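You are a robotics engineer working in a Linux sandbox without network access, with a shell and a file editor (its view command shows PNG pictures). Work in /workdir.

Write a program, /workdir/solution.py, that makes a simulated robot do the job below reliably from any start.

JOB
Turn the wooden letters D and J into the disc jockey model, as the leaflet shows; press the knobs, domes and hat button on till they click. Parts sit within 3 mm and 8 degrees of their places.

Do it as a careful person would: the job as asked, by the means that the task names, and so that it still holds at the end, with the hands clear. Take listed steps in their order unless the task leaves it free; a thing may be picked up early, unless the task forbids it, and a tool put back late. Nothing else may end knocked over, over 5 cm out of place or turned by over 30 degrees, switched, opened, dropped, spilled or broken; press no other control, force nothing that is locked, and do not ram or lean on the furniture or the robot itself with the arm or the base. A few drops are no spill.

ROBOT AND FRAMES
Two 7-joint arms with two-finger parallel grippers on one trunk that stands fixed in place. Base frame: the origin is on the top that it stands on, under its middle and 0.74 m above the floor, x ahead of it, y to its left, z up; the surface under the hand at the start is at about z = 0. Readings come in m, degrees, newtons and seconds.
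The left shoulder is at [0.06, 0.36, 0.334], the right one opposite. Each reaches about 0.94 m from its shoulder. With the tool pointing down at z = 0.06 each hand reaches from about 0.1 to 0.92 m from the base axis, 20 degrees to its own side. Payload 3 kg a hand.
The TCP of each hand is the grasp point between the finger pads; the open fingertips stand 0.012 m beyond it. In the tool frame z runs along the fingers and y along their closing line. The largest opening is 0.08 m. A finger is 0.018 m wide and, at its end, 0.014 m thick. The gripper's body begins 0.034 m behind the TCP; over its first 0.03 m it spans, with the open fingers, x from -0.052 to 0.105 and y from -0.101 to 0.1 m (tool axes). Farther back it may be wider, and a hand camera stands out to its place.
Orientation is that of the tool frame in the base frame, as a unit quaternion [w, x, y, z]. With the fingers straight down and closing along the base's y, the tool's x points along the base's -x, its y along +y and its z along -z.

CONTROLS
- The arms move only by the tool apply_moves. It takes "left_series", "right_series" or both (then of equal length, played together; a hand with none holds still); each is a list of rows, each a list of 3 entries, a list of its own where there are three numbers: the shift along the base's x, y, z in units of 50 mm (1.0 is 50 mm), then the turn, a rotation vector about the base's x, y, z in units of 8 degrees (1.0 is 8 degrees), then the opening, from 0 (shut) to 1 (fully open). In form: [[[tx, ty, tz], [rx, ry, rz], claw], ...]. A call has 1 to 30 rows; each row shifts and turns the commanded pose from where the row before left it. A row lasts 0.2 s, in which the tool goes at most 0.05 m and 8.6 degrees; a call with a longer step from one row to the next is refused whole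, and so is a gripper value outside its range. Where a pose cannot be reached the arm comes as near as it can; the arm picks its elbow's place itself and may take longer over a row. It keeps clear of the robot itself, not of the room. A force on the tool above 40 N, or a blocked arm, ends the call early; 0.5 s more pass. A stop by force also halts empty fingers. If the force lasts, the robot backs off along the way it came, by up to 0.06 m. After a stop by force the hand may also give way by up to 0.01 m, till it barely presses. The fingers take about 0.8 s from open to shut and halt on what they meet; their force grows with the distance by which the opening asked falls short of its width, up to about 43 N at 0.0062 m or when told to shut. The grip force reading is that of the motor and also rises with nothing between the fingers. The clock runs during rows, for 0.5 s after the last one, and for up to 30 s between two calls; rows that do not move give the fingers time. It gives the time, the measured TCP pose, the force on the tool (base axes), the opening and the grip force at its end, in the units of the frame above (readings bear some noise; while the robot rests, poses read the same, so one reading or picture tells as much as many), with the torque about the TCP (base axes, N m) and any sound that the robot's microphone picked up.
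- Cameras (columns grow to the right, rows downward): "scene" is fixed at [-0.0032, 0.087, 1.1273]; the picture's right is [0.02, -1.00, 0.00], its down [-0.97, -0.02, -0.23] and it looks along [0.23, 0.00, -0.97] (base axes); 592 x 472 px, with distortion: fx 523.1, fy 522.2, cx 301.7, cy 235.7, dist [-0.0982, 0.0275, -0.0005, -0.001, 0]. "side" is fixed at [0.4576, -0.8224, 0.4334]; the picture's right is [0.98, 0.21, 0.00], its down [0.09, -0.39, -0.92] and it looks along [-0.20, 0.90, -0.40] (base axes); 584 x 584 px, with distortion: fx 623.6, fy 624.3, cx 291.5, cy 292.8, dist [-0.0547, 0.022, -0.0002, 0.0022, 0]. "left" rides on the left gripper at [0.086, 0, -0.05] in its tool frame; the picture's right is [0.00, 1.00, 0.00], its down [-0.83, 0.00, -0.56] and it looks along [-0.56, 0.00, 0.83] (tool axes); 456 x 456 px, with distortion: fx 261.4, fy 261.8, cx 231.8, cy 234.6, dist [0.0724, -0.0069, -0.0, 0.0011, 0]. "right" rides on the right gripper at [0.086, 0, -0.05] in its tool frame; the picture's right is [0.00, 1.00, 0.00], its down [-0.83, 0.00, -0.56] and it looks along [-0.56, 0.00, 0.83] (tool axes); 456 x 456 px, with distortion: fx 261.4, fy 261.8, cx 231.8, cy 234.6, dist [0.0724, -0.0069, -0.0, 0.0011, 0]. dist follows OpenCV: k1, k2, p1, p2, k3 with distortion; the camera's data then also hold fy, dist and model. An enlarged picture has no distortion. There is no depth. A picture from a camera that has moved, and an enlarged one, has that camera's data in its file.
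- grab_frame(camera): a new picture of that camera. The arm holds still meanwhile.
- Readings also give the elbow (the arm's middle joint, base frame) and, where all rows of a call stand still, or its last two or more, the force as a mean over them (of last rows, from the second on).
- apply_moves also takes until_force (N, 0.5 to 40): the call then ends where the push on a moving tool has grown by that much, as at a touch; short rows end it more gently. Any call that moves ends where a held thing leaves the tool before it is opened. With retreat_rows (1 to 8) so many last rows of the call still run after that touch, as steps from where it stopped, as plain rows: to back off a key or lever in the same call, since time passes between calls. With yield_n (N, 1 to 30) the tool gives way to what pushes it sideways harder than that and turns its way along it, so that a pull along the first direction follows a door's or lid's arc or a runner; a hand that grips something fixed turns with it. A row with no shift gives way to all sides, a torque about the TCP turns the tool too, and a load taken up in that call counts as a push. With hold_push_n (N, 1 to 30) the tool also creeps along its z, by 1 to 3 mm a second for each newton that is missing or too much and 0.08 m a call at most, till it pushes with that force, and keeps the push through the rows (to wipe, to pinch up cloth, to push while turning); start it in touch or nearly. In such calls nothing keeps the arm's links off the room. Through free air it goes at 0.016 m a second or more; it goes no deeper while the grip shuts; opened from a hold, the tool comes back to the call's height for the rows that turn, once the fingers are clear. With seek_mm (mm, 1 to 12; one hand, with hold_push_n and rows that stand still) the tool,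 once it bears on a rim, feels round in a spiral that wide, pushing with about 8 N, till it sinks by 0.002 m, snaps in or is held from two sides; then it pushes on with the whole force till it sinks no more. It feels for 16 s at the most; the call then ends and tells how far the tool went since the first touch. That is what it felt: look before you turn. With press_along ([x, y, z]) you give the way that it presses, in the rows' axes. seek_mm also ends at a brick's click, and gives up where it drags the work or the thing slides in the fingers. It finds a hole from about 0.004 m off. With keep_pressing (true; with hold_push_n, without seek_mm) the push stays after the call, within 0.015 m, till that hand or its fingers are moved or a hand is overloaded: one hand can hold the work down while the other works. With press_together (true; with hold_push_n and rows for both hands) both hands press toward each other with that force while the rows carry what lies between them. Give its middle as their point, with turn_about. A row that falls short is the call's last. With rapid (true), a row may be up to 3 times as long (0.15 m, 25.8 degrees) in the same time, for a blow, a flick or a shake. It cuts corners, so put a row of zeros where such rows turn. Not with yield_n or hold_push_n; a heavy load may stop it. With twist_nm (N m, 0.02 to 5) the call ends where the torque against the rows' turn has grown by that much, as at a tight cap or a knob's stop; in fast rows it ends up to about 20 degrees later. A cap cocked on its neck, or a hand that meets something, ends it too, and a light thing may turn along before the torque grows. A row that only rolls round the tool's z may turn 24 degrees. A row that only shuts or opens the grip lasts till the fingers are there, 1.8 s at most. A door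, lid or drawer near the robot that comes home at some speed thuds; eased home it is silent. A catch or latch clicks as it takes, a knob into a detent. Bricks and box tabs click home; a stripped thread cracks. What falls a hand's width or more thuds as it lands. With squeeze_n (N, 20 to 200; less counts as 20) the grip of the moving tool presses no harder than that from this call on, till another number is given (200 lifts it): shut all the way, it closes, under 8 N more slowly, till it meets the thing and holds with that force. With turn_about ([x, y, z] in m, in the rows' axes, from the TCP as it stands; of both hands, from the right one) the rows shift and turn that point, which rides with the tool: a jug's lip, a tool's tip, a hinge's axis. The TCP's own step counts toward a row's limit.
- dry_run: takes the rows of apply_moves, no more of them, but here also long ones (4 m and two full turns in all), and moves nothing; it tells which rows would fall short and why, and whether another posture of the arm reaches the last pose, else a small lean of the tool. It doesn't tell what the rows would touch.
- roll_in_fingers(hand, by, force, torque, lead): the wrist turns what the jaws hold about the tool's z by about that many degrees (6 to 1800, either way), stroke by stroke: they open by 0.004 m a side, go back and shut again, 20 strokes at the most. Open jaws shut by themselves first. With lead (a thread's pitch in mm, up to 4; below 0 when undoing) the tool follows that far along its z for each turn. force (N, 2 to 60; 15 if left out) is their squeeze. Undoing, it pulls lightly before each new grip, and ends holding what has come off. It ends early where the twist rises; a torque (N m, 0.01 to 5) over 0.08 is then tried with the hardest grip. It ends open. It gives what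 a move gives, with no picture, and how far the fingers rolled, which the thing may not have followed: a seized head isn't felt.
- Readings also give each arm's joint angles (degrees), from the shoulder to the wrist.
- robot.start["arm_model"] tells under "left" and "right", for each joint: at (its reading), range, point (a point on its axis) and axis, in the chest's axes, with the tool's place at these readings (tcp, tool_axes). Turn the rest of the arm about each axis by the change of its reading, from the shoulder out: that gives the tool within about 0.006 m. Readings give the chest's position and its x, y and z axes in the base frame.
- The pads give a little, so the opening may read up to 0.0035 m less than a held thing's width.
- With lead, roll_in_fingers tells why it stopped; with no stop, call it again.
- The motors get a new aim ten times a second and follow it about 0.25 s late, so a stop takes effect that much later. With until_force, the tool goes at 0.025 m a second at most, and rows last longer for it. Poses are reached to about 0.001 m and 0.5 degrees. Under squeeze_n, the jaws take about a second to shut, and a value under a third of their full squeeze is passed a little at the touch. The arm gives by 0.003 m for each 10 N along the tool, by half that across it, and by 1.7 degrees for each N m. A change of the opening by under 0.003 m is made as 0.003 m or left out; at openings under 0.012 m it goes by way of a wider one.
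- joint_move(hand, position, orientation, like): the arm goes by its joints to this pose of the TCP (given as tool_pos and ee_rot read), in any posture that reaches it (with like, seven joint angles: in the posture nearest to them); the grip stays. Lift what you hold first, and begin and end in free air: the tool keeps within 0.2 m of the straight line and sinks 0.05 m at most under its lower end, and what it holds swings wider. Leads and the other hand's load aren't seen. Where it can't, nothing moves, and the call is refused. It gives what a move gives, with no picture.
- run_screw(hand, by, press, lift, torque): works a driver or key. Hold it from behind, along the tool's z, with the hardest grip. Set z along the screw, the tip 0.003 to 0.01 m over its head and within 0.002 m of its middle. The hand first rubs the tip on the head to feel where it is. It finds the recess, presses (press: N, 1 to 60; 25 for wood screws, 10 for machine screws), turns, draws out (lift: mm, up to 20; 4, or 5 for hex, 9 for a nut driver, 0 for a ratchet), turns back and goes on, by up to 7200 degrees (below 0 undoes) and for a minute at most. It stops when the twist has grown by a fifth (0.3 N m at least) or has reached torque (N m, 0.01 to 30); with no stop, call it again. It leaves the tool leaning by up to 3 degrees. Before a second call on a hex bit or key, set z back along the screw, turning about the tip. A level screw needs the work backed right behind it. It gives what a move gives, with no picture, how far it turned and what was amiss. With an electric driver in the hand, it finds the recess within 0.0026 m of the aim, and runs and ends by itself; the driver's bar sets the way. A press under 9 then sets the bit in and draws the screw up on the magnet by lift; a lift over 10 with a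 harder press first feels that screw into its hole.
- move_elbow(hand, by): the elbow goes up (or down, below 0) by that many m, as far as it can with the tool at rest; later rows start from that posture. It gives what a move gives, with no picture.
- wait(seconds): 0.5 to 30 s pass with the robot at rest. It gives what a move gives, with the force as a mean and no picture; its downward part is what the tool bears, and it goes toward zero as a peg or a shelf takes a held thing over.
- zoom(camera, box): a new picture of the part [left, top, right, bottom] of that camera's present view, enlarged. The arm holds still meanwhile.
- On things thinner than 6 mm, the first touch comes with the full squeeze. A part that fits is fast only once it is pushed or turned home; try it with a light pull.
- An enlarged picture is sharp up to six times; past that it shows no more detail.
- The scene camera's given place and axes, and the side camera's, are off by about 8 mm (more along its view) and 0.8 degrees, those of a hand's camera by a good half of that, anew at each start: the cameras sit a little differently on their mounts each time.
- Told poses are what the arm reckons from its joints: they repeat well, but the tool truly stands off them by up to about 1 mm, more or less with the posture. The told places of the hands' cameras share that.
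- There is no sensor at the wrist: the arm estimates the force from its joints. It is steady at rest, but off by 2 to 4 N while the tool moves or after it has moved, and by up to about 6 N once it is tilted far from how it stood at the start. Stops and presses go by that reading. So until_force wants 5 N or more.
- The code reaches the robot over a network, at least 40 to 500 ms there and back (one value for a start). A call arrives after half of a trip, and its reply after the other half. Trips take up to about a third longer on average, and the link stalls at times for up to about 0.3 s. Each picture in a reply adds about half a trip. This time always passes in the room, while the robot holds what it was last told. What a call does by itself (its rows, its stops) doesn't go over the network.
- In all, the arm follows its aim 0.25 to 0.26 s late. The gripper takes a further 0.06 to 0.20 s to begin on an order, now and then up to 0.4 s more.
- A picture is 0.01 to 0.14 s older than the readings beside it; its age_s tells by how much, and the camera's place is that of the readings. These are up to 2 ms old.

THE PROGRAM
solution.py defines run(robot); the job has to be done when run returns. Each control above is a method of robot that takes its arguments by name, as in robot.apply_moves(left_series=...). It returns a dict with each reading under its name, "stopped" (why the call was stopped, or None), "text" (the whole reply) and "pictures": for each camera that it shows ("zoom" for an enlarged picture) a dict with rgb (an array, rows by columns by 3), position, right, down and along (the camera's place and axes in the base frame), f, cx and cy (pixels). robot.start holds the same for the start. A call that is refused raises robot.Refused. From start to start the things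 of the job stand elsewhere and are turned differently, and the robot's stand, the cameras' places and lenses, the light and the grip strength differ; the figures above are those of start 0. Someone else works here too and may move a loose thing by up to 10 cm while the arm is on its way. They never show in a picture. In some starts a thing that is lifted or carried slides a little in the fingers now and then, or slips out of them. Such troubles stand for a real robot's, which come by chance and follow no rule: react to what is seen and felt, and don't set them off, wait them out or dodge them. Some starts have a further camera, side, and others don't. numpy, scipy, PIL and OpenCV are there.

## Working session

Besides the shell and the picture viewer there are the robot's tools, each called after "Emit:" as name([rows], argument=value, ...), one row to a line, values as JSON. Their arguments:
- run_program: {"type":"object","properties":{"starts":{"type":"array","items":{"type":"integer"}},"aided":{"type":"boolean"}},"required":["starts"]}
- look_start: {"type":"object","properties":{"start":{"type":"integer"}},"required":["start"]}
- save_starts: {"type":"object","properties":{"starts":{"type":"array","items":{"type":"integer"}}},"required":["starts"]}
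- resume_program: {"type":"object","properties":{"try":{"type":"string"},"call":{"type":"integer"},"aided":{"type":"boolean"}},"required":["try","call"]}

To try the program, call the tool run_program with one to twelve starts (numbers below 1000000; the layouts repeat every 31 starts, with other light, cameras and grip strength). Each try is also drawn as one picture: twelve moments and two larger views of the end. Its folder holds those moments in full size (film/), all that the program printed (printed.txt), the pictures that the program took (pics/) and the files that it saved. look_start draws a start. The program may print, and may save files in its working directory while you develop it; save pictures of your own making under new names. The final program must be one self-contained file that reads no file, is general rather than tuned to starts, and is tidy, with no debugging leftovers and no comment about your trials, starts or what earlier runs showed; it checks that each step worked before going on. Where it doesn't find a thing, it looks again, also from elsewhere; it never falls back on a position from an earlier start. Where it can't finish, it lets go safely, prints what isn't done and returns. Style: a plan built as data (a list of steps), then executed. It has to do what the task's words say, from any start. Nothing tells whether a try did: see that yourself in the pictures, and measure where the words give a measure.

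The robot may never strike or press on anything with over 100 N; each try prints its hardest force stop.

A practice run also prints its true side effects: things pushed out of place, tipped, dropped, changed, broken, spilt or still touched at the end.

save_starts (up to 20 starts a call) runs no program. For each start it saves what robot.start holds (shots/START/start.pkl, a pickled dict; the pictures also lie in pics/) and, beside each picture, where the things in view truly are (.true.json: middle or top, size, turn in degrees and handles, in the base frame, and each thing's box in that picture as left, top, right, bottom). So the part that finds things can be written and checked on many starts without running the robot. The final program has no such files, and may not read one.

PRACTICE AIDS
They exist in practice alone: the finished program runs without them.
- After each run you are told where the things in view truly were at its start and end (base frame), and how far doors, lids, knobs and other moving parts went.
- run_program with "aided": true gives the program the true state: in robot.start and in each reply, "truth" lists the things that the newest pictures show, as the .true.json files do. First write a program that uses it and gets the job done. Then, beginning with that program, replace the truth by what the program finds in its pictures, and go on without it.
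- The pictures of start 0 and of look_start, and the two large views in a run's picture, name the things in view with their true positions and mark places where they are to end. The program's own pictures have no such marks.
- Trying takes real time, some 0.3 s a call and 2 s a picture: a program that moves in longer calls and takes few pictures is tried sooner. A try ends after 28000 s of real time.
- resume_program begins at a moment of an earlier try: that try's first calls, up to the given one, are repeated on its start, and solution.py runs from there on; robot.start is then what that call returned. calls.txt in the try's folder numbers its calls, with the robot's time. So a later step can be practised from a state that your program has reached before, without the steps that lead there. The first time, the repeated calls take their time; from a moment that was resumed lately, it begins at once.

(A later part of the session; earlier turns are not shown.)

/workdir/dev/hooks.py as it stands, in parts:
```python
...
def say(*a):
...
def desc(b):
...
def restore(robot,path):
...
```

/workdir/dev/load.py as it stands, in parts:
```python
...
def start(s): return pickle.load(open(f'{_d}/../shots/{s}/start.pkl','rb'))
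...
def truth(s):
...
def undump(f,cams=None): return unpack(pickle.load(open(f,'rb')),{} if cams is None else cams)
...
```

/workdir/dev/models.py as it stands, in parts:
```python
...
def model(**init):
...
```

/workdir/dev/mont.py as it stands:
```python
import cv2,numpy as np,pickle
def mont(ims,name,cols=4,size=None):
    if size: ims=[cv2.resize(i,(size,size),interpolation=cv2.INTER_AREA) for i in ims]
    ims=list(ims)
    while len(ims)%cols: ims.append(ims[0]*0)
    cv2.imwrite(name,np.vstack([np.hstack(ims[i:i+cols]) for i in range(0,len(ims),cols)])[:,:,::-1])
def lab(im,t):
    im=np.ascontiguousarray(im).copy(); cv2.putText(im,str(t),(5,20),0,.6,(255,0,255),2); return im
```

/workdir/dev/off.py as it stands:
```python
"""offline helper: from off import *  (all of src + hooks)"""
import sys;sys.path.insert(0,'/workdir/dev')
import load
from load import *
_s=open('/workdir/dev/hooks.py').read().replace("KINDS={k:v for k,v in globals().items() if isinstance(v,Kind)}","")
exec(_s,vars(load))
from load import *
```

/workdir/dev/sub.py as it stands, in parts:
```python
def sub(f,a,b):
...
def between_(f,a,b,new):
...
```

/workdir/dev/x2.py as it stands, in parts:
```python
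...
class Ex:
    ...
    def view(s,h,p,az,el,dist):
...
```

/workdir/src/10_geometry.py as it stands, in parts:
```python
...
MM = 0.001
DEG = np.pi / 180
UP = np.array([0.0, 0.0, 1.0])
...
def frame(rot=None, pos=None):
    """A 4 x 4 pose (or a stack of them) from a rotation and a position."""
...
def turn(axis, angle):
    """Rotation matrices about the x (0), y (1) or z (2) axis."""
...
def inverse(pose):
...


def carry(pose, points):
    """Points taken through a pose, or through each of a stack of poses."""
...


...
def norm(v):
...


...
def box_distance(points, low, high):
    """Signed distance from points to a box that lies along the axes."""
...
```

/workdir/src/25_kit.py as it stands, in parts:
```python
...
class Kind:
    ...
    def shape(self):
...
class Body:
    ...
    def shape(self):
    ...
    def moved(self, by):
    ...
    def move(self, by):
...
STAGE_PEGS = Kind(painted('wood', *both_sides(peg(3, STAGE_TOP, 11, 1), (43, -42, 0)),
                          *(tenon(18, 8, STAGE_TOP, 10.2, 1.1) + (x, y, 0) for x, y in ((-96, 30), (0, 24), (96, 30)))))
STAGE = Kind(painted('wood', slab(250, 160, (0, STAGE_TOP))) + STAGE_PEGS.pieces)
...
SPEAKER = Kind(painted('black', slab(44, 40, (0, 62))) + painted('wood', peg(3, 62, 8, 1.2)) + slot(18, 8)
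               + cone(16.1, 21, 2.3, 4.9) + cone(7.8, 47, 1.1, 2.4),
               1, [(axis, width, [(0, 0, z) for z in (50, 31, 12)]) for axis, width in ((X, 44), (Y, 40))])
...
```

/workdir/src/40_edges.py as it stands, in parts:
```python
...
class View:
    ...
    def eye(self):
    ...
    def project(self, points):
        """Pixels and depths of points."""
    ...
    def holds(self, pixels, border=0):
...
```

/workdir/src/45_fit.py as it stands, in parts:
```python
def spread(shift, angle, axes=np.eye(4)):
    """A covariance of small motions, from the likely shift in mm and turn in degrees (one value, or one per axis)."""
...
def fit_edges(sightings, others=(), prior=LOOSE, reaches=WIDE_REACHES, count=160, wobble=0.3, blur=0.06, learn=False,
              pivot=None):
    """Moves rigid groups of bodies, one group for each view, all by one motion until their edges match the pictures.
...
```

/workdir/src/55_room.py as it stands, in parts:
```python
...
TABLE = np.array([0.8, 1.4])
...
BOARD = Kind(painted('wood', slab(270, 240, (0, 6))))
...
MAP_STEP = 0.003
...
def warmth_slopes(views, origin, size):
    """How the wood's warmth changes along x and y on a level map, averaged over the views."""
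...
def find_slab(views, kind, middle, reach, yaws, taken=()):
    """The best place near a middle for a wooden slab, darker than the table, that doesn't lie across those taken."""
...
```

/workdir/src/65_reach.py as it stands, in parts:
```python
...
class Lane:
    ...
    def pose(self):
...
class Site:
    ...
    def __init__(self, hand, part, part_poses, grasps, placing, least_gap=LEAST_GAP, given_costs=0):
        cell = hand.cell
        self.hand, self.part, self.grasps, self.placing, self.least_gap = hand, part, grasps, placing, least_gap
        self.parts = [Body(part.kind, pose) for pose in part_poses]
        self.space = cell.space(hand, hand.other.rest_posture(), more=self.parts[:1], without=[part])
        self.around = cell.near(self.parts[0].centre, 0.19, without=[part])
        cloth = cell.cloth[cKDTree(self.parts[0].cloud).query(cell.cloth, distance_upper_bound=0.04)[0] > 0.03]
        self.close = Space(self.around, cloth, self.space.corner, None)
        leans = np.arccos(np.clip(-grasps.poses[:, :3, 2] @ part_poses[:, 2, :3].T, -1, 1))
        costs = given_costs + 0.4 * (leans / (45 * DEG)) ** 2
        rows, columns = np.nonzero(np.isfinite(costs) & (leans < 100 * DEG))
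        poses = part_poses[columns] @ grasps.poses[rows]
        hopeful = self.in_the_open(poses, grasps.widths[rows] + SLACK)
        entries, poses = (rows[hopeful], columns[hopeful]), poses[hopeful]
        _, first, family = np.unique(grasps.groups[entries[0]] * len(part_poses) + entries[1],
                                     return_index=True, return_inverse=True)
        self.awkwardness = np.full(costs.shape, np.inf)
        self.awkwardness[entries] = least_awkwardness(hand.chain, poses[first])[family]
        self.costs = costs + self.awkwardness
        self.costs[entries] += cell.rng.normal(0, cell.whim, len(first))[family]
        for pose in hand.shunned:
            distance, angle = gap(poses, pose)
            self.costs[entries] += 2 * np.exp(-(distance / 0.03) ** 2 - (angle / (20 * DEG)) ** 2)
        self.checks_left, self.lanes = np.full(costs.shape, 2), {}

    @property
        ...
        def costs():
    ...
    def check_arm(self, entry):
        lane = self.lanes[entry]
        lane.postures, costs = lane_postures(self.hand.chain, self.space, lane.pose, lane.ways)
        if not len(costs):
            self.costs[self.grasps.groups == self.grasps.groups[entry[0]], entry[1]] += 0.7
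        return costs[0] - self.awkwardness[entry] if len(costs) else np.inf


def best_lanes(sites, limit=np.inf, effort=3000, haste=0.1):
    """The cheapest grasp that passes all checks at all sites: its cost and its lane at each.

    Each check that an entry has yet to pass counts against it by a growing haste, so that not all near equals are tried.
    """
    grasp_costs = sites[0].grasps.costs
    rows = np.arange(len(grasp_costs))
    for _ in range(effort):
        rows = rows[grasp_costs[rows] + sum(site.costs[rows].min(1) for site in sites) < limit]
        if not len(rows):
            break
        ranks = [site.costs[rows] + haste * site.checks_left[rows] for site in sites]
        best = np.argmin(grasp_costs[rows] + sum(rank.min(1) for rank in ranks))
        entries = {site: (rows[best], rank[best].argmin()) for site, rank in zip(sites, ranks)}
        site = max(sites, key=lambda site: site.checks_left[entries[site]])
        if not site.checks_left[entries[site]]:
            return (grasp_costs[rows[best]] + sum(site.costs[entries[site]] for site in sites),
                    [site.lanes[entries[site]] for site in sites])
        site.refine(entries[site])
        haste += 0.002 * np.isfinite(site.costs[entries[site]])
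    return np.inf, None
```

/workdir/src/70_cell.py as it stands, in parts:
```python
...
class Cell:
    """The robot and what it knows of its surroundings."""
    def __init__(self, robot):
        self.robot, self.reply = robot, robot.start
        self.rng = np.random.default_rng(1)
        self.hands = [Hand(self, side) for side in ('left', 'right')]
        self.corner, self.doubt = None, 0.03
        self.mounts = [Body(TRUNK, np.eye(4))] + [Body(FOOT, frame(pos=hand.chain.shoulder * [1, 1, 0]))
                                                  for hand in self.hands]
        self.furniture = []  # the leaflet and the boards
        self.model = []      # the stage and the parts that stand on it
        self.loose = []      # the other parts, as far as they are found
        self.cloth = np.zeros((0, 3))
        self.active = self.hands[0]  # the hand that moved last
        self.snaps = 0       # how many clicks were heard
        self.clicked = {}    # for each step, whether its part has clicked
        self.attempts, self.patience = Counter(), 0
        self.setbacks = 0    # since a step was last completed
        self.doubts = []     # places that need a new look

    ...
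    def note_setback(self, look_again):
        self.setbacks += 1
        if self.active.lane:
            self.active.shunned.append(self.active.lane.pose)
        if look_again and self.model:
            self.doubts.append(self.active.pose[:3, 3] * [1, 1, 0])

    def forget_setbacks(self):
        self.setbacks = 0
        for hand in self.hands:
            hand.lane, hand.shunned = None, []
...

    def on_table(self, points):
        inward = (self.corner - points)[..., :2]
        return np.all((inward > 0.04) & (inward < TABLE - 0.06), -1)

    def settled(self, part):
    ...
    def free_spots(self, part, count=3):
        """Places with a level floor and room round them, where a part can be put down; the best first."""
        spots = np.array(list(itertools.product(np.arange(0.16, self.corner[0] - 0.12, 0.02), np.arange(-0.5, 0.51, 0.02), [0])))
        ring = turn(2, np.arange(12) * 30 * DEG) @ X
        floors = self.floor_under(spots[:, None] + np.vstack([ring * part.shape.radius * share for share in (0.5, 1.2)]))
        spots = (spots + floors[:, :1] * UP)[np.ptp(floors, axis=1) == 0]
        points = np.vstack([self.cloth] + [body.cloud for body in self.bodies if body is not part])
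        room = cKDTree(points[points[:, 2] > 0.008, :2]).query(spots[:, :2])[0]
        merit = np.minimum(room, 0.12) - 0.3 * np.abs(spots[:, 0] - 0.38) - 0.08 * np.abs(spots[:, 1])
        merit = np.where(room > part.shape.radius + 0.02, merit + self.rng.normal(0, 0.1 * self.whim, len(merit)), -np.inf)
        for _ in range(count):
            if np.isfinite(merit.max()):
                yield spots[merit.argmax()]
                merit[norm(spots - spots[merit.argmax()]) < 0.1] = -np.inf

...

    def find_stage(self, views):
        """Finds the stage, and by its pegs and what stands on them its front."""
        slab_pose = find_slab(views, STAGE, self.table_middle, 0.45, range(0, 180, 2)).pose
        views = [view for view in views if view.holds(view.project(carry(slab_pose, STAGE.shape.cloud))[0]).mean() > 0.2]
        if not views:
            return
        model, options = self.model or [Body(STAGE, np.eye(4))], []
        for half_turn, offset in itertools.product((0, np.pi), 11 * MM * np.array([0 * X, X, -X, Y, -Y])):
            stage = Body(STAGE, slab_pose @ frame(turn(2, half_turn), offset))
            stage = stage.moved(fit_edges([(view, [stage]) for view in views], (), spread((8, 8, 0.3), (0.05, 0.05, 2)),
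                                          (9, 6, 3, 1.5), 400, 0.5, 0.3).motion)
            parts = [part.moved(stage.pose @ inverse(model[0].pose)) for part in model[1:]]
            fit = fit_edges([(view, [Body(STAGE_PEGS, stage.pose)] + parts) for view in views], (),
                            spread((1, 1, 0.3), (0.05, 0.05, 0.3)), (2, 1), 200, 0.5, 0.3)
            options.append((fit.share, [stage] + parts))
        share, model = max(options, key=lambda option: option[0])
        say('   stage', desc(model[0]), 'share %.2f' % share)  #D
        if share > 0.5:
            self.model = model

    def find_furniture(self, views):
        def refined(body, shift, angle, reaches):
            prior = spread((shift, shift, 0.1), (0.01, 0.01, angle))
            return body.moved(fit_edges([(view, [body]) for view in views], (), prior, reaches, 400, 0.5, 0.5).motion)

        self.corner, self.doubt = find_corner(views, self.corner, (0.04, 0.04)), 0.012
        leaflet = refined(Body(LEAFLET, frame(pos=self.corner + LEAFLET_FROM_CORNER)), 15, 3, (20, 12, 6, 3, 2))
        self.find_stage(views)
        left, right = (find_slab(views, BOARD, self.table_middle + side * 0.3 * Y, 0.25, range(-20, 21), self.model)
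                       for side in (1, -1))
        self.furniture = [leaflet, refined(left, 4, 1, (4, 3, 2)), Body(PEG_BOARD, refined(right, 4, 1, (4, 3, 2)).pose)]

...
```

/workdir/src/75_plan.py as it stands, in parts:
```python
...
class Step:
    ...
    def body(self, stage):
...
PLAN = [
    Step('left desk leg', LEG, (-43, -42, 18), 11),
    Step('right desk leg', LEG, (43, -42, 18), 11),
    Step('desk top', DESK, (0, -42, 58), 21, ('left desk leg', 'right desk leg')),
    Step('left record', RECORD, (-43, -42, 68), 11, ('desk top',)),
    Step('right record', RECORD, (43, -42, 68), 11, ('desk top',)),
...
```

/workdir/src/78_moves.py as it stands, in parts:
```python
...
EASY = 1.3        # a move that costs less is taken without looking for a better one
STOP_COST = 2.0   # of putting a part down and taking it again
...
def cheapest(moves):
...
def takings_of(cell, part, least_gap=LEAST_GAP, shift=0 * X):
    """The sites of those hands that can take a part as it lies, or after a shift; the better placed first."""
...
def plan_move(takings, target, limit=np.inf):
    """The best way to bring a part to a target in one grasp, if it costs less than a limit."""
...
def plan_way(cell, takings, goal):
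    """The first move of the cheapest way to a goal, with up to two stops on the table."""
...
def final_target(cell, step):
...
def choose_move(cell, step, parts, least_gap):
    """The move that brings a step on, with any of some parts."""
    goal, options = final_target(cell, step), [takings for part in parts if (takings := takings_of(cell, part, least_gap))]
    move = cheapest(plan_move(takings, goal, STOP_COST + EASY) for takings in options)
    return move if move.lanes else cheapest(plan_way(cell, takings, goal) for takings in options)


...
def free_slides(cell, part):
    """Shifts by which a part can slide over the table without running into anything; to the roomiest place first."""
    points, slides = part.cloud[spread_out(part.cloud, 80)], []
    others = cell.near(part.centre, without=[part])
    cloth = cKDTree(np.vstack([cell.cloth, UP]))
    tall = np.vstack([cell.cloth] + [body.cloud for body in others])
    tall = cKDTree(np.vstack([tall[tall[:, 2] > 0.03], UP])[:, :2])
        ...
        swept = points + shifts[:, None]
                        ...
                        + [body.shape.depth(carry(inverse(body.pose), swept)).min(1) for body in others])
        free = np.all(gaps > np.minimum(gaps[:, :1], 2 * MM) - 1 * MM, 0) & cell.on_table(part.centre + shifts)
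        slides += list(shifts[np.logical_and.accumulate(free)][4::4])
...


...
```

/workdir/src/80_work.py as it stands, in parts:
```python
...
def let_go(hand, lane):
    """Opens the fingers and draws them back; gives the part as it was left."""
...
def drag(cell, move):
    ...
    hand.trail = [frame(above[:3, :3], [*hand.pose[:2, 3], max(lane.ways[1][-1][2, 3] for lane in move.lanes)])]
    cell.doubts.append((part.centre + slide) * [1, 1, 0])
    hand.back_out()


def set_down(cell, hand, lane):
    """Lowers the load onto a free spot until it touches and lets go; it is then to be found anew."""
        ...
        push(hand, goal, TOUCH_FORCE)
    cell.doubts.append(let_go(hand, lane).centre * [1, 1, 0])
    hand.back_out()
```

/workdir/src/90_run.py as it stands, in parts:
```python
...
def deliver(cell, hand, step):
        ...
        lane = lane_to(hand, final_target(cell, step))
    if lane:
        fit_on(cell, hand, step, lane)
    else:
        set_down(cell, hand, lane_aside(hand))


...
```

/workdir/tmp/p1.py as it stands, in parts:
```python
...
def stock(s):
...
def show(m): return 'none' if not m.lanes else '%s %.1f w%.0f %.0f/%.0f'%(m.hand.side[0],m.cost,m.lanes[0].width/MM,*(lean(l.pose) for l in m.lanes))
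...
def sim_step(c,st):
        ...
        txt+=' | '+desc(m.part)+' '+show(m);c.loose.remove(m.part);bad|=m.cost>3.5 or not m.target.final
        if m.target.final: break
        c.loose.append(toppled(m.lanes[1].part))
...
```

```bash
cd /workdir; cat > tmp/q1.py <<'E'
import sys;sys.path.insert(0,'/workdir/tmp')
from p1 import *
c=restore(None,'/workdir/runs/030_start47/cp_s16.pkl')
print(desc(c.model[0]),[desc(b) for b in c.loose],c.corner)
sp=[b for b in c.loose if b.kind is SPEAKER][0];c.loose.remove(sp)
p=Body(SPEAKER,frame(turn(2,-60*DEG),[.42,-.02,0]));c.loose.append(p)
st=PLAN[17];goal=final_target(c,st);t=time.time()
T=takings_of(c,p);print(len(T),time.time()-t)
m=plan_move(T,goal);print(show(m),time.time()-t)
import cProfile,pstats
pr=cProfile.Profile();pr.enable()
m=plan_way(c,T,goal);print(show(m),m.target.final,m.target.costs,desc(m.lanes[1].part),time.time()-t)
pr.disable();pstats.Stats(pr).sort_stats('cumtime').print_stats(25)
E
python tmp/q1.py 2>&1 | cut -c1-170 | head -60
```

```text
STAGE(274,87,12.9)y79 ['DOME(584,424,12.6)y-150', 'DOME(389,291,18.7)y91', 'SPEAKER(530,524,35.0)y14'] [0.724 0.78  0.   ]
2 2.034090280532837
l 6.0 w40 45/45 9.408737421035767
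l 6.9 w40 0/0 False [7.674 5.948 8.374 6.648 8.374 6.648 8.374 6.648 8.374 6.648] SPEAKER(420,-20,35.3)y-60 106.29424571990967
         45822730 function calls (45822720 primitive calls) in 96.869 seconds

   Ordered by: cumulative time
   List reduced from 320 to 25 due to restriction <25>

   ncalls  tottime  percall  cumtime  percall filename:lineno(function)
        1    0.008    0.008   96.880   96.880 /workdir/dev/../src/78_moves.py:77(plan_way)
       43    0.266    0.006   93.181    2.167 /workdir/dev/../src/65_reach.py:220(best_lanes)
     6664    0.042    0.000   92.617    0.014 /workdir/dev/../src/65_reach.py:168(refine)
       15    0.006    0.000   83.611    5.574 /workdir/dev/../src/78_moves.py:62(stopover)
     4978    0.164    0.000   56.208    0.011 /workdir/dev/../src/65_reach.py:173(check_hand)
    51184    0.074    0.000   53.589    0.001 /workdir/dev/../src/65_reach.py:184(costs)
     1686    0.032    0.000   36.367    0.022 /workdir/dev/../src/65_reach.py:212(check_arm)
     1686    0.049    0.000   36.330    0.022 /workdir/dev/../src/65_reach.py:77(lane_postures)
     1225    0.170    0.000   31.558    0.026 /workdir/dev/../src/65_reach.py:62(follow_ways)
    60653    0.179    0.000   29.517    0.000 /workdir/dev/../src/65_reach.py:177(passage)
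    46206    1.130    0.000   24.175    0.001 /workdir/dev/../src/35_space.py:95(hand_gaps)
     6197   19.491    0.003   20.795    0.003 /workdir/dev/../src/35_space.py:88(clear_above)
     9885   14.431    0.001   18.695    0.002 /workdir/dev/../src/35_space.py:70(arm_gaps)
    69856    8.720    0.000   17.450    0.000 /workdir/dev/../src/35_space.py:46(hand_distances)
     8140    1.537    0.000   15.650    0.002 /workdir/dev/../src/30_arm.py:110(follow)
        4    0.002    0.000   13.231    3.308 /workdir/dev/../src/78_moves.py:48(plan_move)
    66999    2.101    0.000    9.090    0.000 /workdir/dev/../src/30_arm.py:54(links)
   141864    2.974    0.000    6.120    0.000 /workdir/dev/../src/10_geometry.py:110(box_distance)
   807376    2.181    0.000    5.247    0.000 /workdir/dev/../src/10_geometry.py:23(frame)
    48840    1.089    0.000    3.710    0.000 /workdir/dev/../src/10_geometry.py:65(vector_of)
       67    0.277    0.004    3.642    0.054 /workdir/dev/../src/65_reach.py:122(__init__)
  1319732    3.491    0.000    3.491    0.000 {method 'reduce' of 'numpy.ufunc' objects}
   367322    2.679    0.000    3.184    0.000 /workdir/dev/../src/10_geometry.py:49(carry)
   210901    1.224    0.000    3.154    0.000 /workdir/dev/../src/20_shapes.py:129(depth)
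```

```bash
cd /workdir; cat > /tmp/ed.py <<'E'
from sub import *
f='src/65_reach.py'
sub(f,"""        self.checks_left, self.lanes = np.full(costs.shape, 2), {}
""","""        self.checks_left, self.misgivings, self.lanes = np.full(costs.shape, 2), np.zeros(costs.shape), {}
""")
sub(f,"""            self.costs[self.grasps.groups == self.grasps.groups[entry[0]], entry[1]] += 0.7
""","""            self.misgivings[self.grasps.groups == self.grasps.groups[entry[0]], entry[1]] += 0.7
""")
sub(f,"""        ranks = [site.costs[rows] + haste * site.checks_left[rows] for site in sites]
""","""        ranks = [site.costs[rows] + (haste + site.misgivings[rows] / 2) * site.checks_left[rows] for site in sites]
""")
f='src/78_moves.py'
sub(f,"""    move = cheapest(plan_move(takings, goal, STOP_COST + EASY) for takings in options)
""","""    move = cheapest(plan_move(takings, goal, EASY + STOP_COST * (1 + cell.stops[step])) for takings in options)
""")
f='src/70_cell.py'
sub(f,"""        self.attempts, self.patience = Counter(), 0
""","""        self.attempts, self.patience = Counter(), 0
        self.stops = Counter()  # for each step, how often its part was put down on the way
""")
sub(f,"""        if look_again and self.model:
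            self.doubts.append(self.active.pose[:3, 3] * [1, 1, 0])
""","""        if look_again and self.model:
            self.cast_doubt(self.active.pose[:3, 3])

    def cast_doubt(self, point):
        self.doubts.append(np.r_[np.clip(point[:2], np.maximum(self.corner[:2] - TABLE, [0.1, -9]), self.corner[:2]), 0])
""")
sub(f,"""    def on_table(self, points):
        inward = (self.corner - points)[..., :2]
        return np.all((inward > 0.04) & (inward < TABLE - 0.06), -1)
""","""    def on_table(self, points, margin):
        inward = (self.corner - points)[..., :2]
        return np.all((inward > margin) & (inward < TABLE - margin), -1)
""")
sub(f,"""        spots = (spots + floors[:, :1] * UP)[np.ptp(floors, axis=1) == 0]
""","""        spots = (spots + floors[:, :1] * UP)[(np.ptp(floors, axis=1) == 0) & self.on_table(spots, 0.14)]
""")
f='src/78_moves.py'
sub(f,"cell.on_table(part.centre + shifts)","cell.on_table(part.centre + shifts, 0.05)")
f='src/80_work.py'
sub(f,"cell.doubts.append((part.centre + slide) * [1, 1, 0])","cell.cast_doubt(part.centre + slide)")
sub(f,"cell.doubts.append(let_go(hand, lane).centre * [1, 1, 0])","cell.cast_doubt(let_go(hand, lane).centre)")
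f='src/90_run.py'
sub(f,"""    if lane:
        set_down(cell, move.hand, lane)
""","""    cell.stops[step] += not move.target.final
    if lane:
        set_down(cell, move.hand, lane)
""")
E
PYTHONPATH=dev python /tmp/ed.py; sed -i 's/        if m.target.final: break/        if m.target.final: break\n        c.stops[st]+=1/' tmp/p1.py
mkdir -p tmp/pl; (python tmp/p1.py 0 2 4 6 8 10 12 14 16 18 20 22 24 26 28 30 > tmp/pl/a.txt 2>&1 &) ; (python tmp/p1.py 1 3 5 7 9 11 13 15 17 19 21 23 25 27 29 > tmp/pl/b.txt 2>&1 &) ; cat src/55_room.py; cat runs/029_start25/log.txt | cut -c1-200 | head -30
```

```text
# ----------------------------------------------------------------------------
# The room
# ----------------------------------------------------------------------------

TABLE = np.array([0.8, 1.4])
TRUNK = Kind(painted('black', lathe([(50, 0), (50, 80)]), block((-100, 75), (-30, 30), (80, 108)),
                     *limb([(0, 0, 100), (-200, 0, 900)], 24)))
FOOT = Kind(painted('white', lathe([(74, 0), (74, 15), (60, 130)]), np.vstack([block((-155, -10), (-98, 98), (0, 18)), slab(90, 130, (0, 18))])))
LEAFLET = Kind(painted('white', block((0, 200), (-210, 210), (0, 4)), prism([(0, 4), (5, 4), (165, 259), (161, 262)], 420),
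                       prism([(130, 200), (180, 4), (190, 4), (136, 208)], 330)))
LEAFLET_FROM_CORNER = np.array([-0.211, -0.7, 0])
BOARD = Kind(painted('wood', slab(270, 240, (0, 6))))
PEG_BOARD = Kind(BOARD.pieces + painted('wood', *(slab(width, depth, (6, top)) + (x, y, 0) for x, y, width, depth, top in (
    (92, -42, 16, 16, 72), (92, -42, 8, 8, 80), (92, 79, 8, 14, 16), (-25, 89, 7, 7, 16), (-62, -96, 7, 7, 16)))))
MAP_STEP = 0.003


def warmth(rgb):
    return np.log((rgb[..., 0] + 8) / (rgb[..., 2] + 8))


def find_corner(views, guess=(0.72, 0.75), reach=(0.22, 0.35)):
    """The table's far left corner, from where its warm wood gives way to the pale walls and the leaflet."""
    pairs = []
    for step in (0.012, 0.025):
        pairs += [((-step, y, 0), (step, y, 0)) for y in np.arange(-1.38, 0, 0.03) if abs(y + 0.7) > 0.3]
        pairs += [((x, -step, 0), (x, step, 0)) for x in np.arange(-0.7, 0, 0.03)]
        slope = np.array([0.16, 0, 0.26])
        pairs += [LEAFLET_FROM_CORNER + y * Y + [-step * X, step / 2 * unit(slope)] for y in np.arange(-0.2, 0.21, 0.02)]
        pairs += [LEAFLET_FROM_CORNER + share * slope + np.outer([0.21 + step, 0.21 - step / 2], side * Y)
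                  for share in np.arange(0.03, 0.5, 0.05) for side in (1, -1)]
    pairs = np.array(pairs)
    corners = np.array(list(itertools.product(*(np.arange(a - b, a + b, 0.006) for a, b in zip(guess, reach)), [0])))
    score = np.zeros(len(corners))
    for view in views:
        for chunk in np.array_split(np.arange(len(corners)), len(corners) // 300 + 1):
            pixels, depth = view.project(corners[chunk, None, None] + pairs)
            warm = warmth(view.sample(pixels, 1.5))
            seen = (view.holds(pixels) & (depth > 0.1)).all(-1)
            score[chunk] += (seen * np.clip(warm[..., 0] - warm[..., 1] - 0.03, -0.15, 0.15)).sum(-1)
    return corners[score.argmax()]


def warmth_slopes(views, origin, size):
    """How the wood's warmth changes along x and y on a level map, averaged over the views."""
    to_world = np.array([[0, MAP_STEP, origin[0]], [MAP_STEP, 0, origin[1]], [0, 0, origin[2]], [0, 0, 1]])
    total, count = np.zeros((2, size, size), np.float32), np.full((size, size), 0.3, np.float32)
    for view in views:
        warm, wood = (cv2.warpPerspective(np.float32(layer), view.matrix @ to_world, (size, size),
                                          flags=cv2.INTER_LINEAR | cv2.WARP_INVERSE_MAP)
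                      for layer in (cv2.GaussianBlur(warmth(view.rgb), (0, 0), 1.5), view.labels == WOOD))
        seen = cv2.erode(wood, np.ones((4, 4))) > 0.5
        total += np.clip(np.gradient(warm), -0.04, 0.04) * seen
        count += seen
    return cv2.GaussianBlur(np.dstack(total / count), (0, 0), 0.8)


def find_slab(views, kind, middle, reach, yaws, taken=()):
    """The best place near a middle for a wooden slab, darker than the table, that doesn't lie across those taken."""
    half = kind.shape.corners[:8].max(0)
    size = int(2 * (reach + 0.16) / MAP_STEP)
    origin = np.r_[middle[:2] - size * MAP_STEP / 2, half[2]]
    slopes = warmth_slopes(views, origin, size)
    points = origin + MAP_STEP * np.dstack([*np.indices((size, size)), np.zeros((size, size))])
    sides = np.round(half[:2] / MAP_STEP).astype(int)
    free = (norm(points[..., :2] - middle[:2]) < reach) & (np.abs(points[..., 0] - middle[0]) < 0.25)
    for body in taken:
        local = carry(inverse(body.pose), points)[..., :2]
        free &= box_distance(local, body.shape.low[:2], body.shape.high[:2]) > 0.8 * half[:2].min()
    layers, best = np.float32(np.dstack([slopes, free])), (-1, None)
    for yaw in yaws:
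        warp = cv2.getRotationMatrix2D((size / 2, size / 2), -yaw, 1)
        turned, rot, score = cv2.warpAffine(layers, warp, free.shape), turn(2, yaw * DEG), 0
        for axis in (0, 1):
            rise = ndimage.uniform_filter1d(turned[..., :2] @ np.float32(rot[:2, axis]), 2 * sides[1 - axis], 1 - axis)
            score += sum(np.sqrt(np.maximum(side * np.roll(rise, side * sides[axis], axis), 0)) for side in (1, -1))
        spot = np.unravel_index(np.argmax(score * (turned[..., 2] == 1)), score.shape)
        if score[spot] > best[0]:
            place = middle * [1, 1, 0] + rot[:, :2] @ (np.array(spot) - size / 2) * MAP_STEP
            best = (score[spot], frame(rot, place))
    return Body(kind, best[1])
[  49| 102|   7|61]    stage STAGE(297,413,14.5)y90 share 0.36
[  49| 103|   8|61] TROUBLE find NoWay('the stage was not found') 
```

```bash
cd /workdir; ls runs/029_start25 runs/029_start25/pics | head -70 | tr '\n' ' '; cat runs/029_start25/calls.txt | head -70 | cut -c1-120; python - <<'E'
import sys;sys.path.insert(0,'dev')
from load import *
T=truth(25)
for k,v in T.items():
    for t in v: print(k,t['centre'],t.get('turn'),t.get('size'))
E
```

```text
runs/029_start25: calls.txt cp_stock.pkl film film.png log.txt pics printed.txt solution.py start.pkl stock.pkl  runs/029_start25/pics: 000_left.json 000_left.png 000_right.json 000_right.png 000_scene.json 000_scene.png 000_side.json 000_side.png 001_zoom.json 001_zoom.png 002_zoom.json 002_zoom.png 003_zoom.json 003_zoom.png 004_zoom.json 004_zoom.png 006_zoom.json 006_zoom.png 007_zoom.json 007_zoom.png 009_zoom.json 009_zoom.png 010_zoom.json 010_zoom.png 013_zoom.json 013_zoom.png 014_zoom.json 014_zoom.png 016_zoom.json 016_zoom.png 017_zoom.json 017_zoom.png 023_zoom.json 023_zoom.png 025_zoom.json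 025_zoom.png 026_zoom.json 026_zoom.png 027_zoom.json 027_zoom.png 029_zoom.json 029_zoom.png 030_zoom.json 030_zoom.png 031_zoom.json 031_zoom.png 032_zoom.json 032_zoom.png 035_zoom.json 035_zoom.png 036_zoom.json 036_zoom.png 037_zoom.json 037_zoom.png 038_zoom.json 038_zoom.png 040_zoom.json 1 0.1 s zoom
2 0.3 s zoom
3 0.4 s zoom
4 0.6 s zoom
5 2.8 s apply_moves
6 2.9 s zoom
7 3.0 s zoom
8 4.5 s apply_moves
9 4.6 s zoom
10 4.7 s zoom
11 6.5 s apply_moves
12 6.6 s zoom
13 6.8 s zoom
14 8.2 s apply_moves
15 8.3 s zoom
16 8.5 s zoom
17 10.6 s joint_move
18 13.6 s joint_move
19 16.9 s joint_move
20 18.5 s joint_move
21 18.6 s zoom
22 18.8 s zoom
23 18.9 s zoom
24 19.1 s zoom
25 21.8 s joint_move
26 21.9 s zoom
27 22.1 s zoom
28 22.2 s zoom
29 22.4 s zoom
30 24.6 s joint_move
31 24.7 s zoom
32 24.9 s zoom
33 25.1 s zoom
34 25.2 s zoom
35 29.2 s joint_move
36 29.3 s zoom
37 29.4 s zoom
38 29.6 s zoom
39 29.7 s zoom
40 32.8 s joint_move
41 35.1 s joint_move
42 37.3 s joint_move
43 37.4 s zoom
44 37.6 s zoom
45 37.8 s zoom
46 37.9 s zoom
47 42.5 s joint_move
48 42.6 s zoom
49 42.7 s zoom
50 42.9 s zoom
51 43.0 s zoom
52 45.3 s joint_move
53 45.4 s zoom
54 45.6 s zoom
55 45.7 s zoom
56 45.9 s zoom
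57 49.4 s joint_move
58 49.5 s zoom
59 49.6 s zoom
60 49.8 s zoom
61 49.9 s zoom
model stage [0.379, 0.137, 0.015] None [0.25, 0.16, 0.029]
toy speaker [0.28, 0.502, 0.041] None [0.044, 0.04, 0.07]
toy speaker [0.364, 0.506, 0.041] None [0.044, 0.04, 0.07]
desk leg [0.318, 0.614, 0.031] None [0.024, 0.024, 0.061]
desk leg [0.372, 0.44, 0.037] None [0.024, 0.024, 0.061]
toy record [0.123, 0.549, 0.005] None [0.042, 0.042, 0.009]
toy record [0.235, 0.427, 0.011] None [0.042, 0.042, 0.009]
desk top [0.307, 0.379, 0.015] None [0.136, 0.054, 0.017]
mixer block [0.563, 0.448, 0.011] None [0.028, 0.048, 0.021]
trouser block [0.235, 0.092, 0.028] None [0.038, 0.024, 0.056]
shirt block [0.254, -0.109, 0.03] None [0.072, 0.024, 0.048]
reaching arm [0.255, -0.235, 0.012] None [0.031, 0.063, 0.014]
raised arm [0.342, -0.235, 0.025] None [0.039, 0.018, 0.044]
j-shaped head [0.426, -0.241, 0.037] None [0.046, 0.02, 0.061]
d-shaped hat [0.36, -0.166, 0.031] None [0.052, 0.02, 0.05]
toy headphones [0.531, -0.177, 0.011] None [0.081, 0.026, 0.072]
```

```bash
cd /workdir; cat dev/top.py; cat > tmp/q2.py <<'E'
import sys;sys.path.insert(0,'/workdir/tmp')
from p1 import *
d=undump('/workdir/runs/029_start25/stock.pkl');V=d['views'];print(len(V),d['corner'])
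mid=d['corner']-np.r_[TABLE/2,0];size=400
origin=np.r_[mid[:2]-size*MAP_STEP/2,.018]
S=warmth_slopes(V,origin,size)
im=np.clip(np.dstack([128+S[...,0]*6000,128+S[...,1]*6000,S[...,0]*0+128]),0,255).astype('u1')[::-1,::-1]
mont([cv2.resize(im,(800,800))]+[cv2.resize(cv2.imread('/workdir/runs/029_start25/pics/000_scene.png')[...,::-1],(1003,800))[:,100:900]],'/workdir/tmp/a.png',2)
E
python tmp/q2.py
```

```text
from load import *
def topview(c,centre,r=.16,size=640,extra=()):
    im=np.full((size,size,3),200,'u1');k=size/2/r
    def px(P): return np.c_[size/2-(P[:,1]-centre[1])*k,size/2-(P[:,0]-centre[0])*k].astype(int)
    L=[(c.cloth,(200,200,0))]+[(b.cloud,tuple(map(int,LPAL[b.kind.colour]))) for b in c.bodies]+[(b.cloud,(255,0,255)) for b in extra]
    for P,col in L:
        P=P[np.argsort(P[:,2])]
        for p,z in zip(px(P),P[:,2]): cv2.circle(im,tuple(map(int,p)),1+int(z>.03),col,-1)
    return im
def ortho_view(views,centre,r=.16,size=640,z=0.01):
    g=(np.arange(size)-size/2)*2*r/size;P=np.stack(np.broadcast_arrays(centre[0]-g[:,None],centre[1]-g[None],z),-1)
    out=np.zeros((size,size,3));best=np.full((size,size),9.)
    for v in views:
        p,d=v.project(P);ok=v.holds(p)&(d>0);s=np.where(ok,angle_between(v.eye-P,UP),9);m=s<best;out[m]=v.sample(p)[m];best[m]=s[m]
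    return np.clip(out,0,255).astype('u1')
32 [0.688 0.84  0.   ]
```

View /workdir/tmp/a.png

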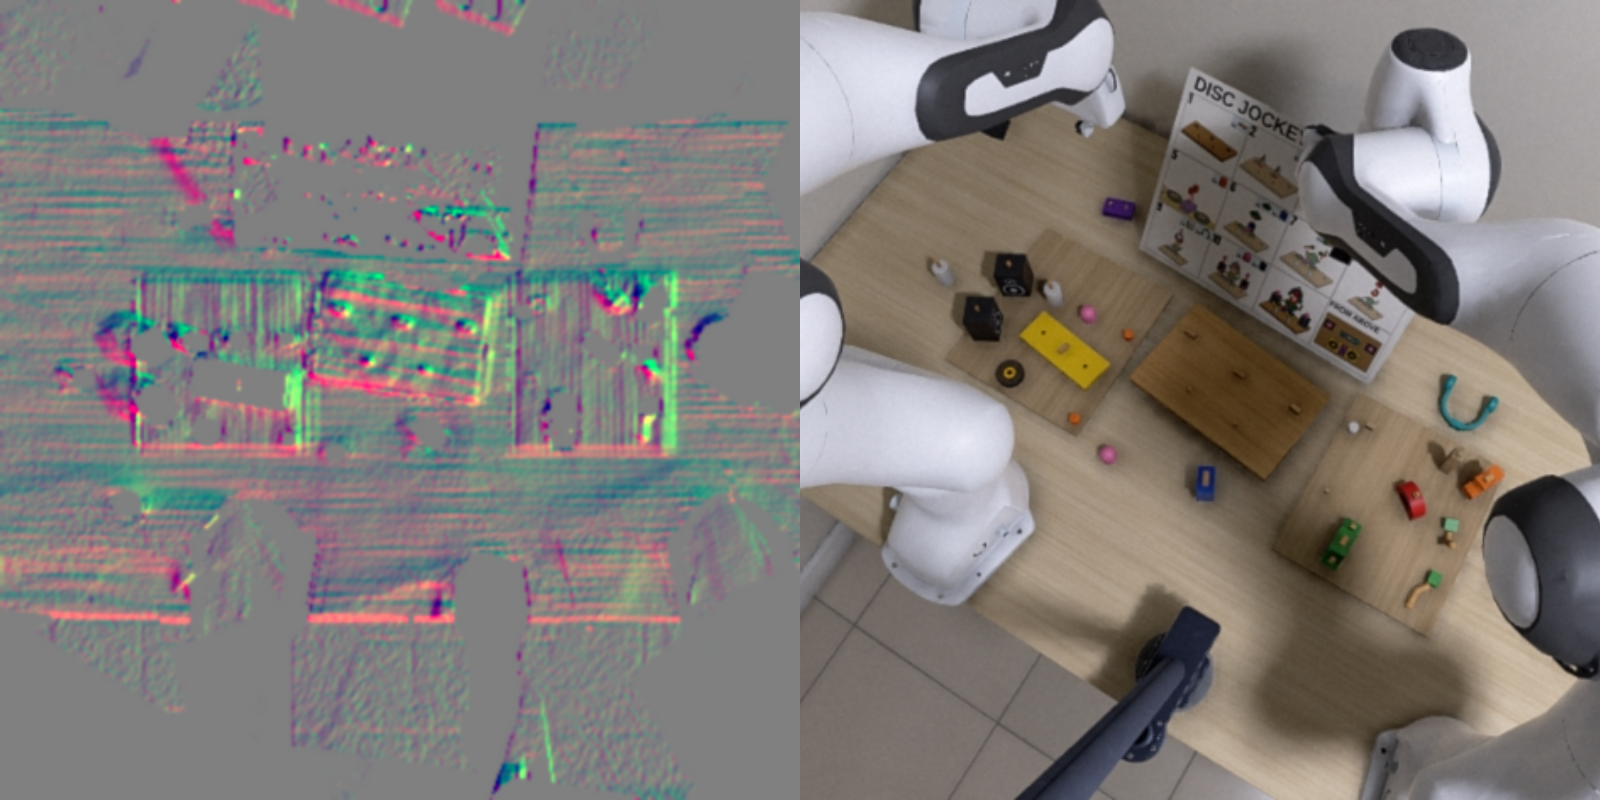

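```bash
cd /workdir; cat > /tmp/ed.py <<'E'
from sub import *
f='src/55_room.py'
sub(f,'''def find_slab(views, kind, middle, reach, yaws, taken=()):
    """The best place near a middle for a wooden slab, darker than the table, that doesn't lie across those taken."""
''','''def find_slab(views, kind, middle, reach, yaws, others, apart):
    """The best place near a middle, and so far apart from other bodies, for a wooden slab darker than the table."""
''')
sub(f,"""    for body in taken:
        local = carry(inverse(body.pose), points)[..., :2]
        free &= box_distance(local, body.shape.low[:2], body.shape.high[:2]) > 0.8 * half[:2].min()
""","""    for body in others:
        free &= norm((points - body.centre)[..., :2]) > apart
""")
f='src/70_cell.py'
between_(f,"    def find_stage(self, views):","    def find_furniture",'''    def model_on(self, slab_pose, views):
        """The stage near a slab, turned as its pegs and what stands on them show, and how well it fits the views."""
        views = [view for view in views if view.holds(view.project(carry(slab_pose, STAGE.shape.cloud))[0]).mean() > 0.2]
        model, options = self.model or [Body(STAGE, np.eye(4))], [(0, None)]
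        for half_turn, offset in itertools.product((0, np.pi) if views else (), 11 * MM * np.array([0 * X, X, -X, Y, -Y])):
            stage = Body(STAGE, slab_pose @ frame(turn(2, half_turn), offset))
            stage = stage.moved(fit_edges([(view, [stage]) for view in views], (), spread((8, 8, 0.3), (0.05, 0.05, 2)),
                                          (9, 6, 3, 1.5), 400, 0.5, 0.3).motion)
            parts = [part.moved(stage.pose @ inverse(model[0].pose)) for part in model[1:]]
            fit = fit_edges([(view, [Body(STAGE_PEGS, stage.pose)] + parts) for view in views], (),
                            spread((1, 1, 0.3), (0.05, 0.05, 0.3)), (2, 1), 200, 0.5, 0.3)
            options.append((fit.share, [stage] + parts))
        return max(options, key=lambda option: option[0])

    def find_stage(self, views):
        slabs, options = [], []
        while len(slabs) < 4 and not any(share > 0.7 for share, _ in options):
            slabs.append(find_slab(views, STAGE, self.table_middle, 0.45, range(0, 180, 2), slabs, 0.05))
            options.append(self.model_on(slabs[-1].pose, views))
            say('   stage', desc(slabs[-1]), 'share %.2f' % options[-1][0])  #D
        share, model = max(options, key=lambda option: option[0])
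        if share > 0.5:
            self.model = model

''')
sub(f,"""        left, right = (find_slab(views, BOARD, self.table_middle + side * 0.3 * Y, 0.25, range(-20, 21), self.model)
                       for side in (1, -1))
""","""        left, right = (find_slab(views, BOARD, self.table_middle + side * 0.3 * Y, 0.25, range(-20, 21), self.model[:1], 0.19)
                       for side in (1, -1))
""")
E
cat dev/sub.py; PYTHONPATH=dev python /tmp/ed.py; cat > tmp/q2.py <<'E'
import sys;sys.path.insert(0,'/workdir/tmp')
from p1 import *
for s in map(int,sys.argv[1:]):
    d=undump(sorted(glob.glob(f'/workdir/runs/*_start{s}/stock.pkl'))[-1]);V=d['views']
    c=Cell(types.SimpleNamespace(start=start(s)));c.corner=d['corner'];c.furniture=d['furniture'][:1]
    c.find_furniture(V);print(s,desc(c.model[0]),truth(s)['model stage'][0]['centre'],[desc(b) for b in c.furniture],[desc(b) for b in d['furniture']])
E
python tmp/q2.py 25 12; grep -h "   stage" runs/0{28,29,30}*/log.txt | cut -c20-
```

```text
def sub(f,a,b):
    s=open(f).read();assert s.count(a)==1,(f,a,s.count(a));open(f,'w').write(s.replace(a,b))
def between_(f,a,b,new):
    s=open(f).read();i=s.index(a);j=s.index(b,i) if b else len(s);open(f,'w').write(s[:i]+new+s[j:])
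[   0|   9|   8|0]    stage STAGE(299,415,14.5)y90 share 0.37
[   0|  23|  22|0]    stage STAGE(376,141,14.5)y78 share 0.67
[   0|  34|  33|0]    stage STAGE(341,373,14.5)y0 share 0.35
[   0|  46|  45|0]    stage STAGE(342,462,14.5)y2 share 0.40
25 STAGE(379,136,13.8)y-98 [0.379, 0.137, 0.015] ['LEAFLET(577,164,131.0)y-0', 'BOARD(342,414,3.0)y-0', 'PEG_BOA(342,-151,40.0)y-0'] ['LEAFLET(578,163,131.0)y0', 'BOARD(341,414,3.0)y-0', 'PEG_BOA(340,-151,39.9)y-0']
[   0|  54|  51|0]    stage STAGE(290,77,14.5)y92 share 0.70
12 STAGE(287,71,14.3)y-88 [0.289, 0.072, 0.015] ['LEAFLET(559,88,131.2)y3', 'BOARD(289,361,3.1)y-0', 'PEG_BOA(290,-200,40.0)y-0'] ['LEAFLET(558,88,131.1)y3', 'BOARD(288,361,3.0)y0', 'PEG_BOA(288,-199,40.0)y0']
    stage STAGE(352,232,14.2)y-94 share 0.67
    stage STAGE(272,86,14.0)y79 share 0.73
    stage STAGE(287,233,14.1)y-158 share 0.70
    stage STAGE(345,137,13.3)y-95 share 0.71
    stage STAGE(334,-196,14.1)y19 share 0.69
    stage STAGE(284,68,14.0)y-90 share 0.78
    stage STAGE(353,-170,14.1)y-89 share 0.75
    stage STAGE(289,80,13.5)y-90 share 0.71
    stage STAGE(341,-168,14.2)y-90 share 0.64
    stage STAGE(287,72,14.1)y-88 share 0.75
    stage STAGE(339,-69,13.7)y-90 share 0.80
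    stage STAGE(297,413,14.5)y90 share 0.36
    stage STAGE(221,11,14.1)y-161 share 0.75
    stage STAGE(280,101,13.1)y-177 share 0.69
    stage STAGE(336,64,14.0)y-91 share 0.70
    stage STAGE(337,246,13.4)y-89 share 0.68
    stage STAGE(291,120,13.4)y-88 share 0.80
    stage STAGE(221,82,13.5)y-26 share 0.76
    stage STAGE(339,-169,14.1)y-90 share 0.69
    stage STAGE(364,31,13.6)y73 share 0.71
    stage STAGE(329,-80,13.8)y-92 share 0.75
    stage STAGE(318,242,14.3)y-88 share 0.73
    stage STAGE(324,-65,14.0)y-92 share 0.76
    stage STAGE(273,87,14.1)y79 share 0.65
    stage STAGE(220,11,13.4)y-161 share 0.74
```

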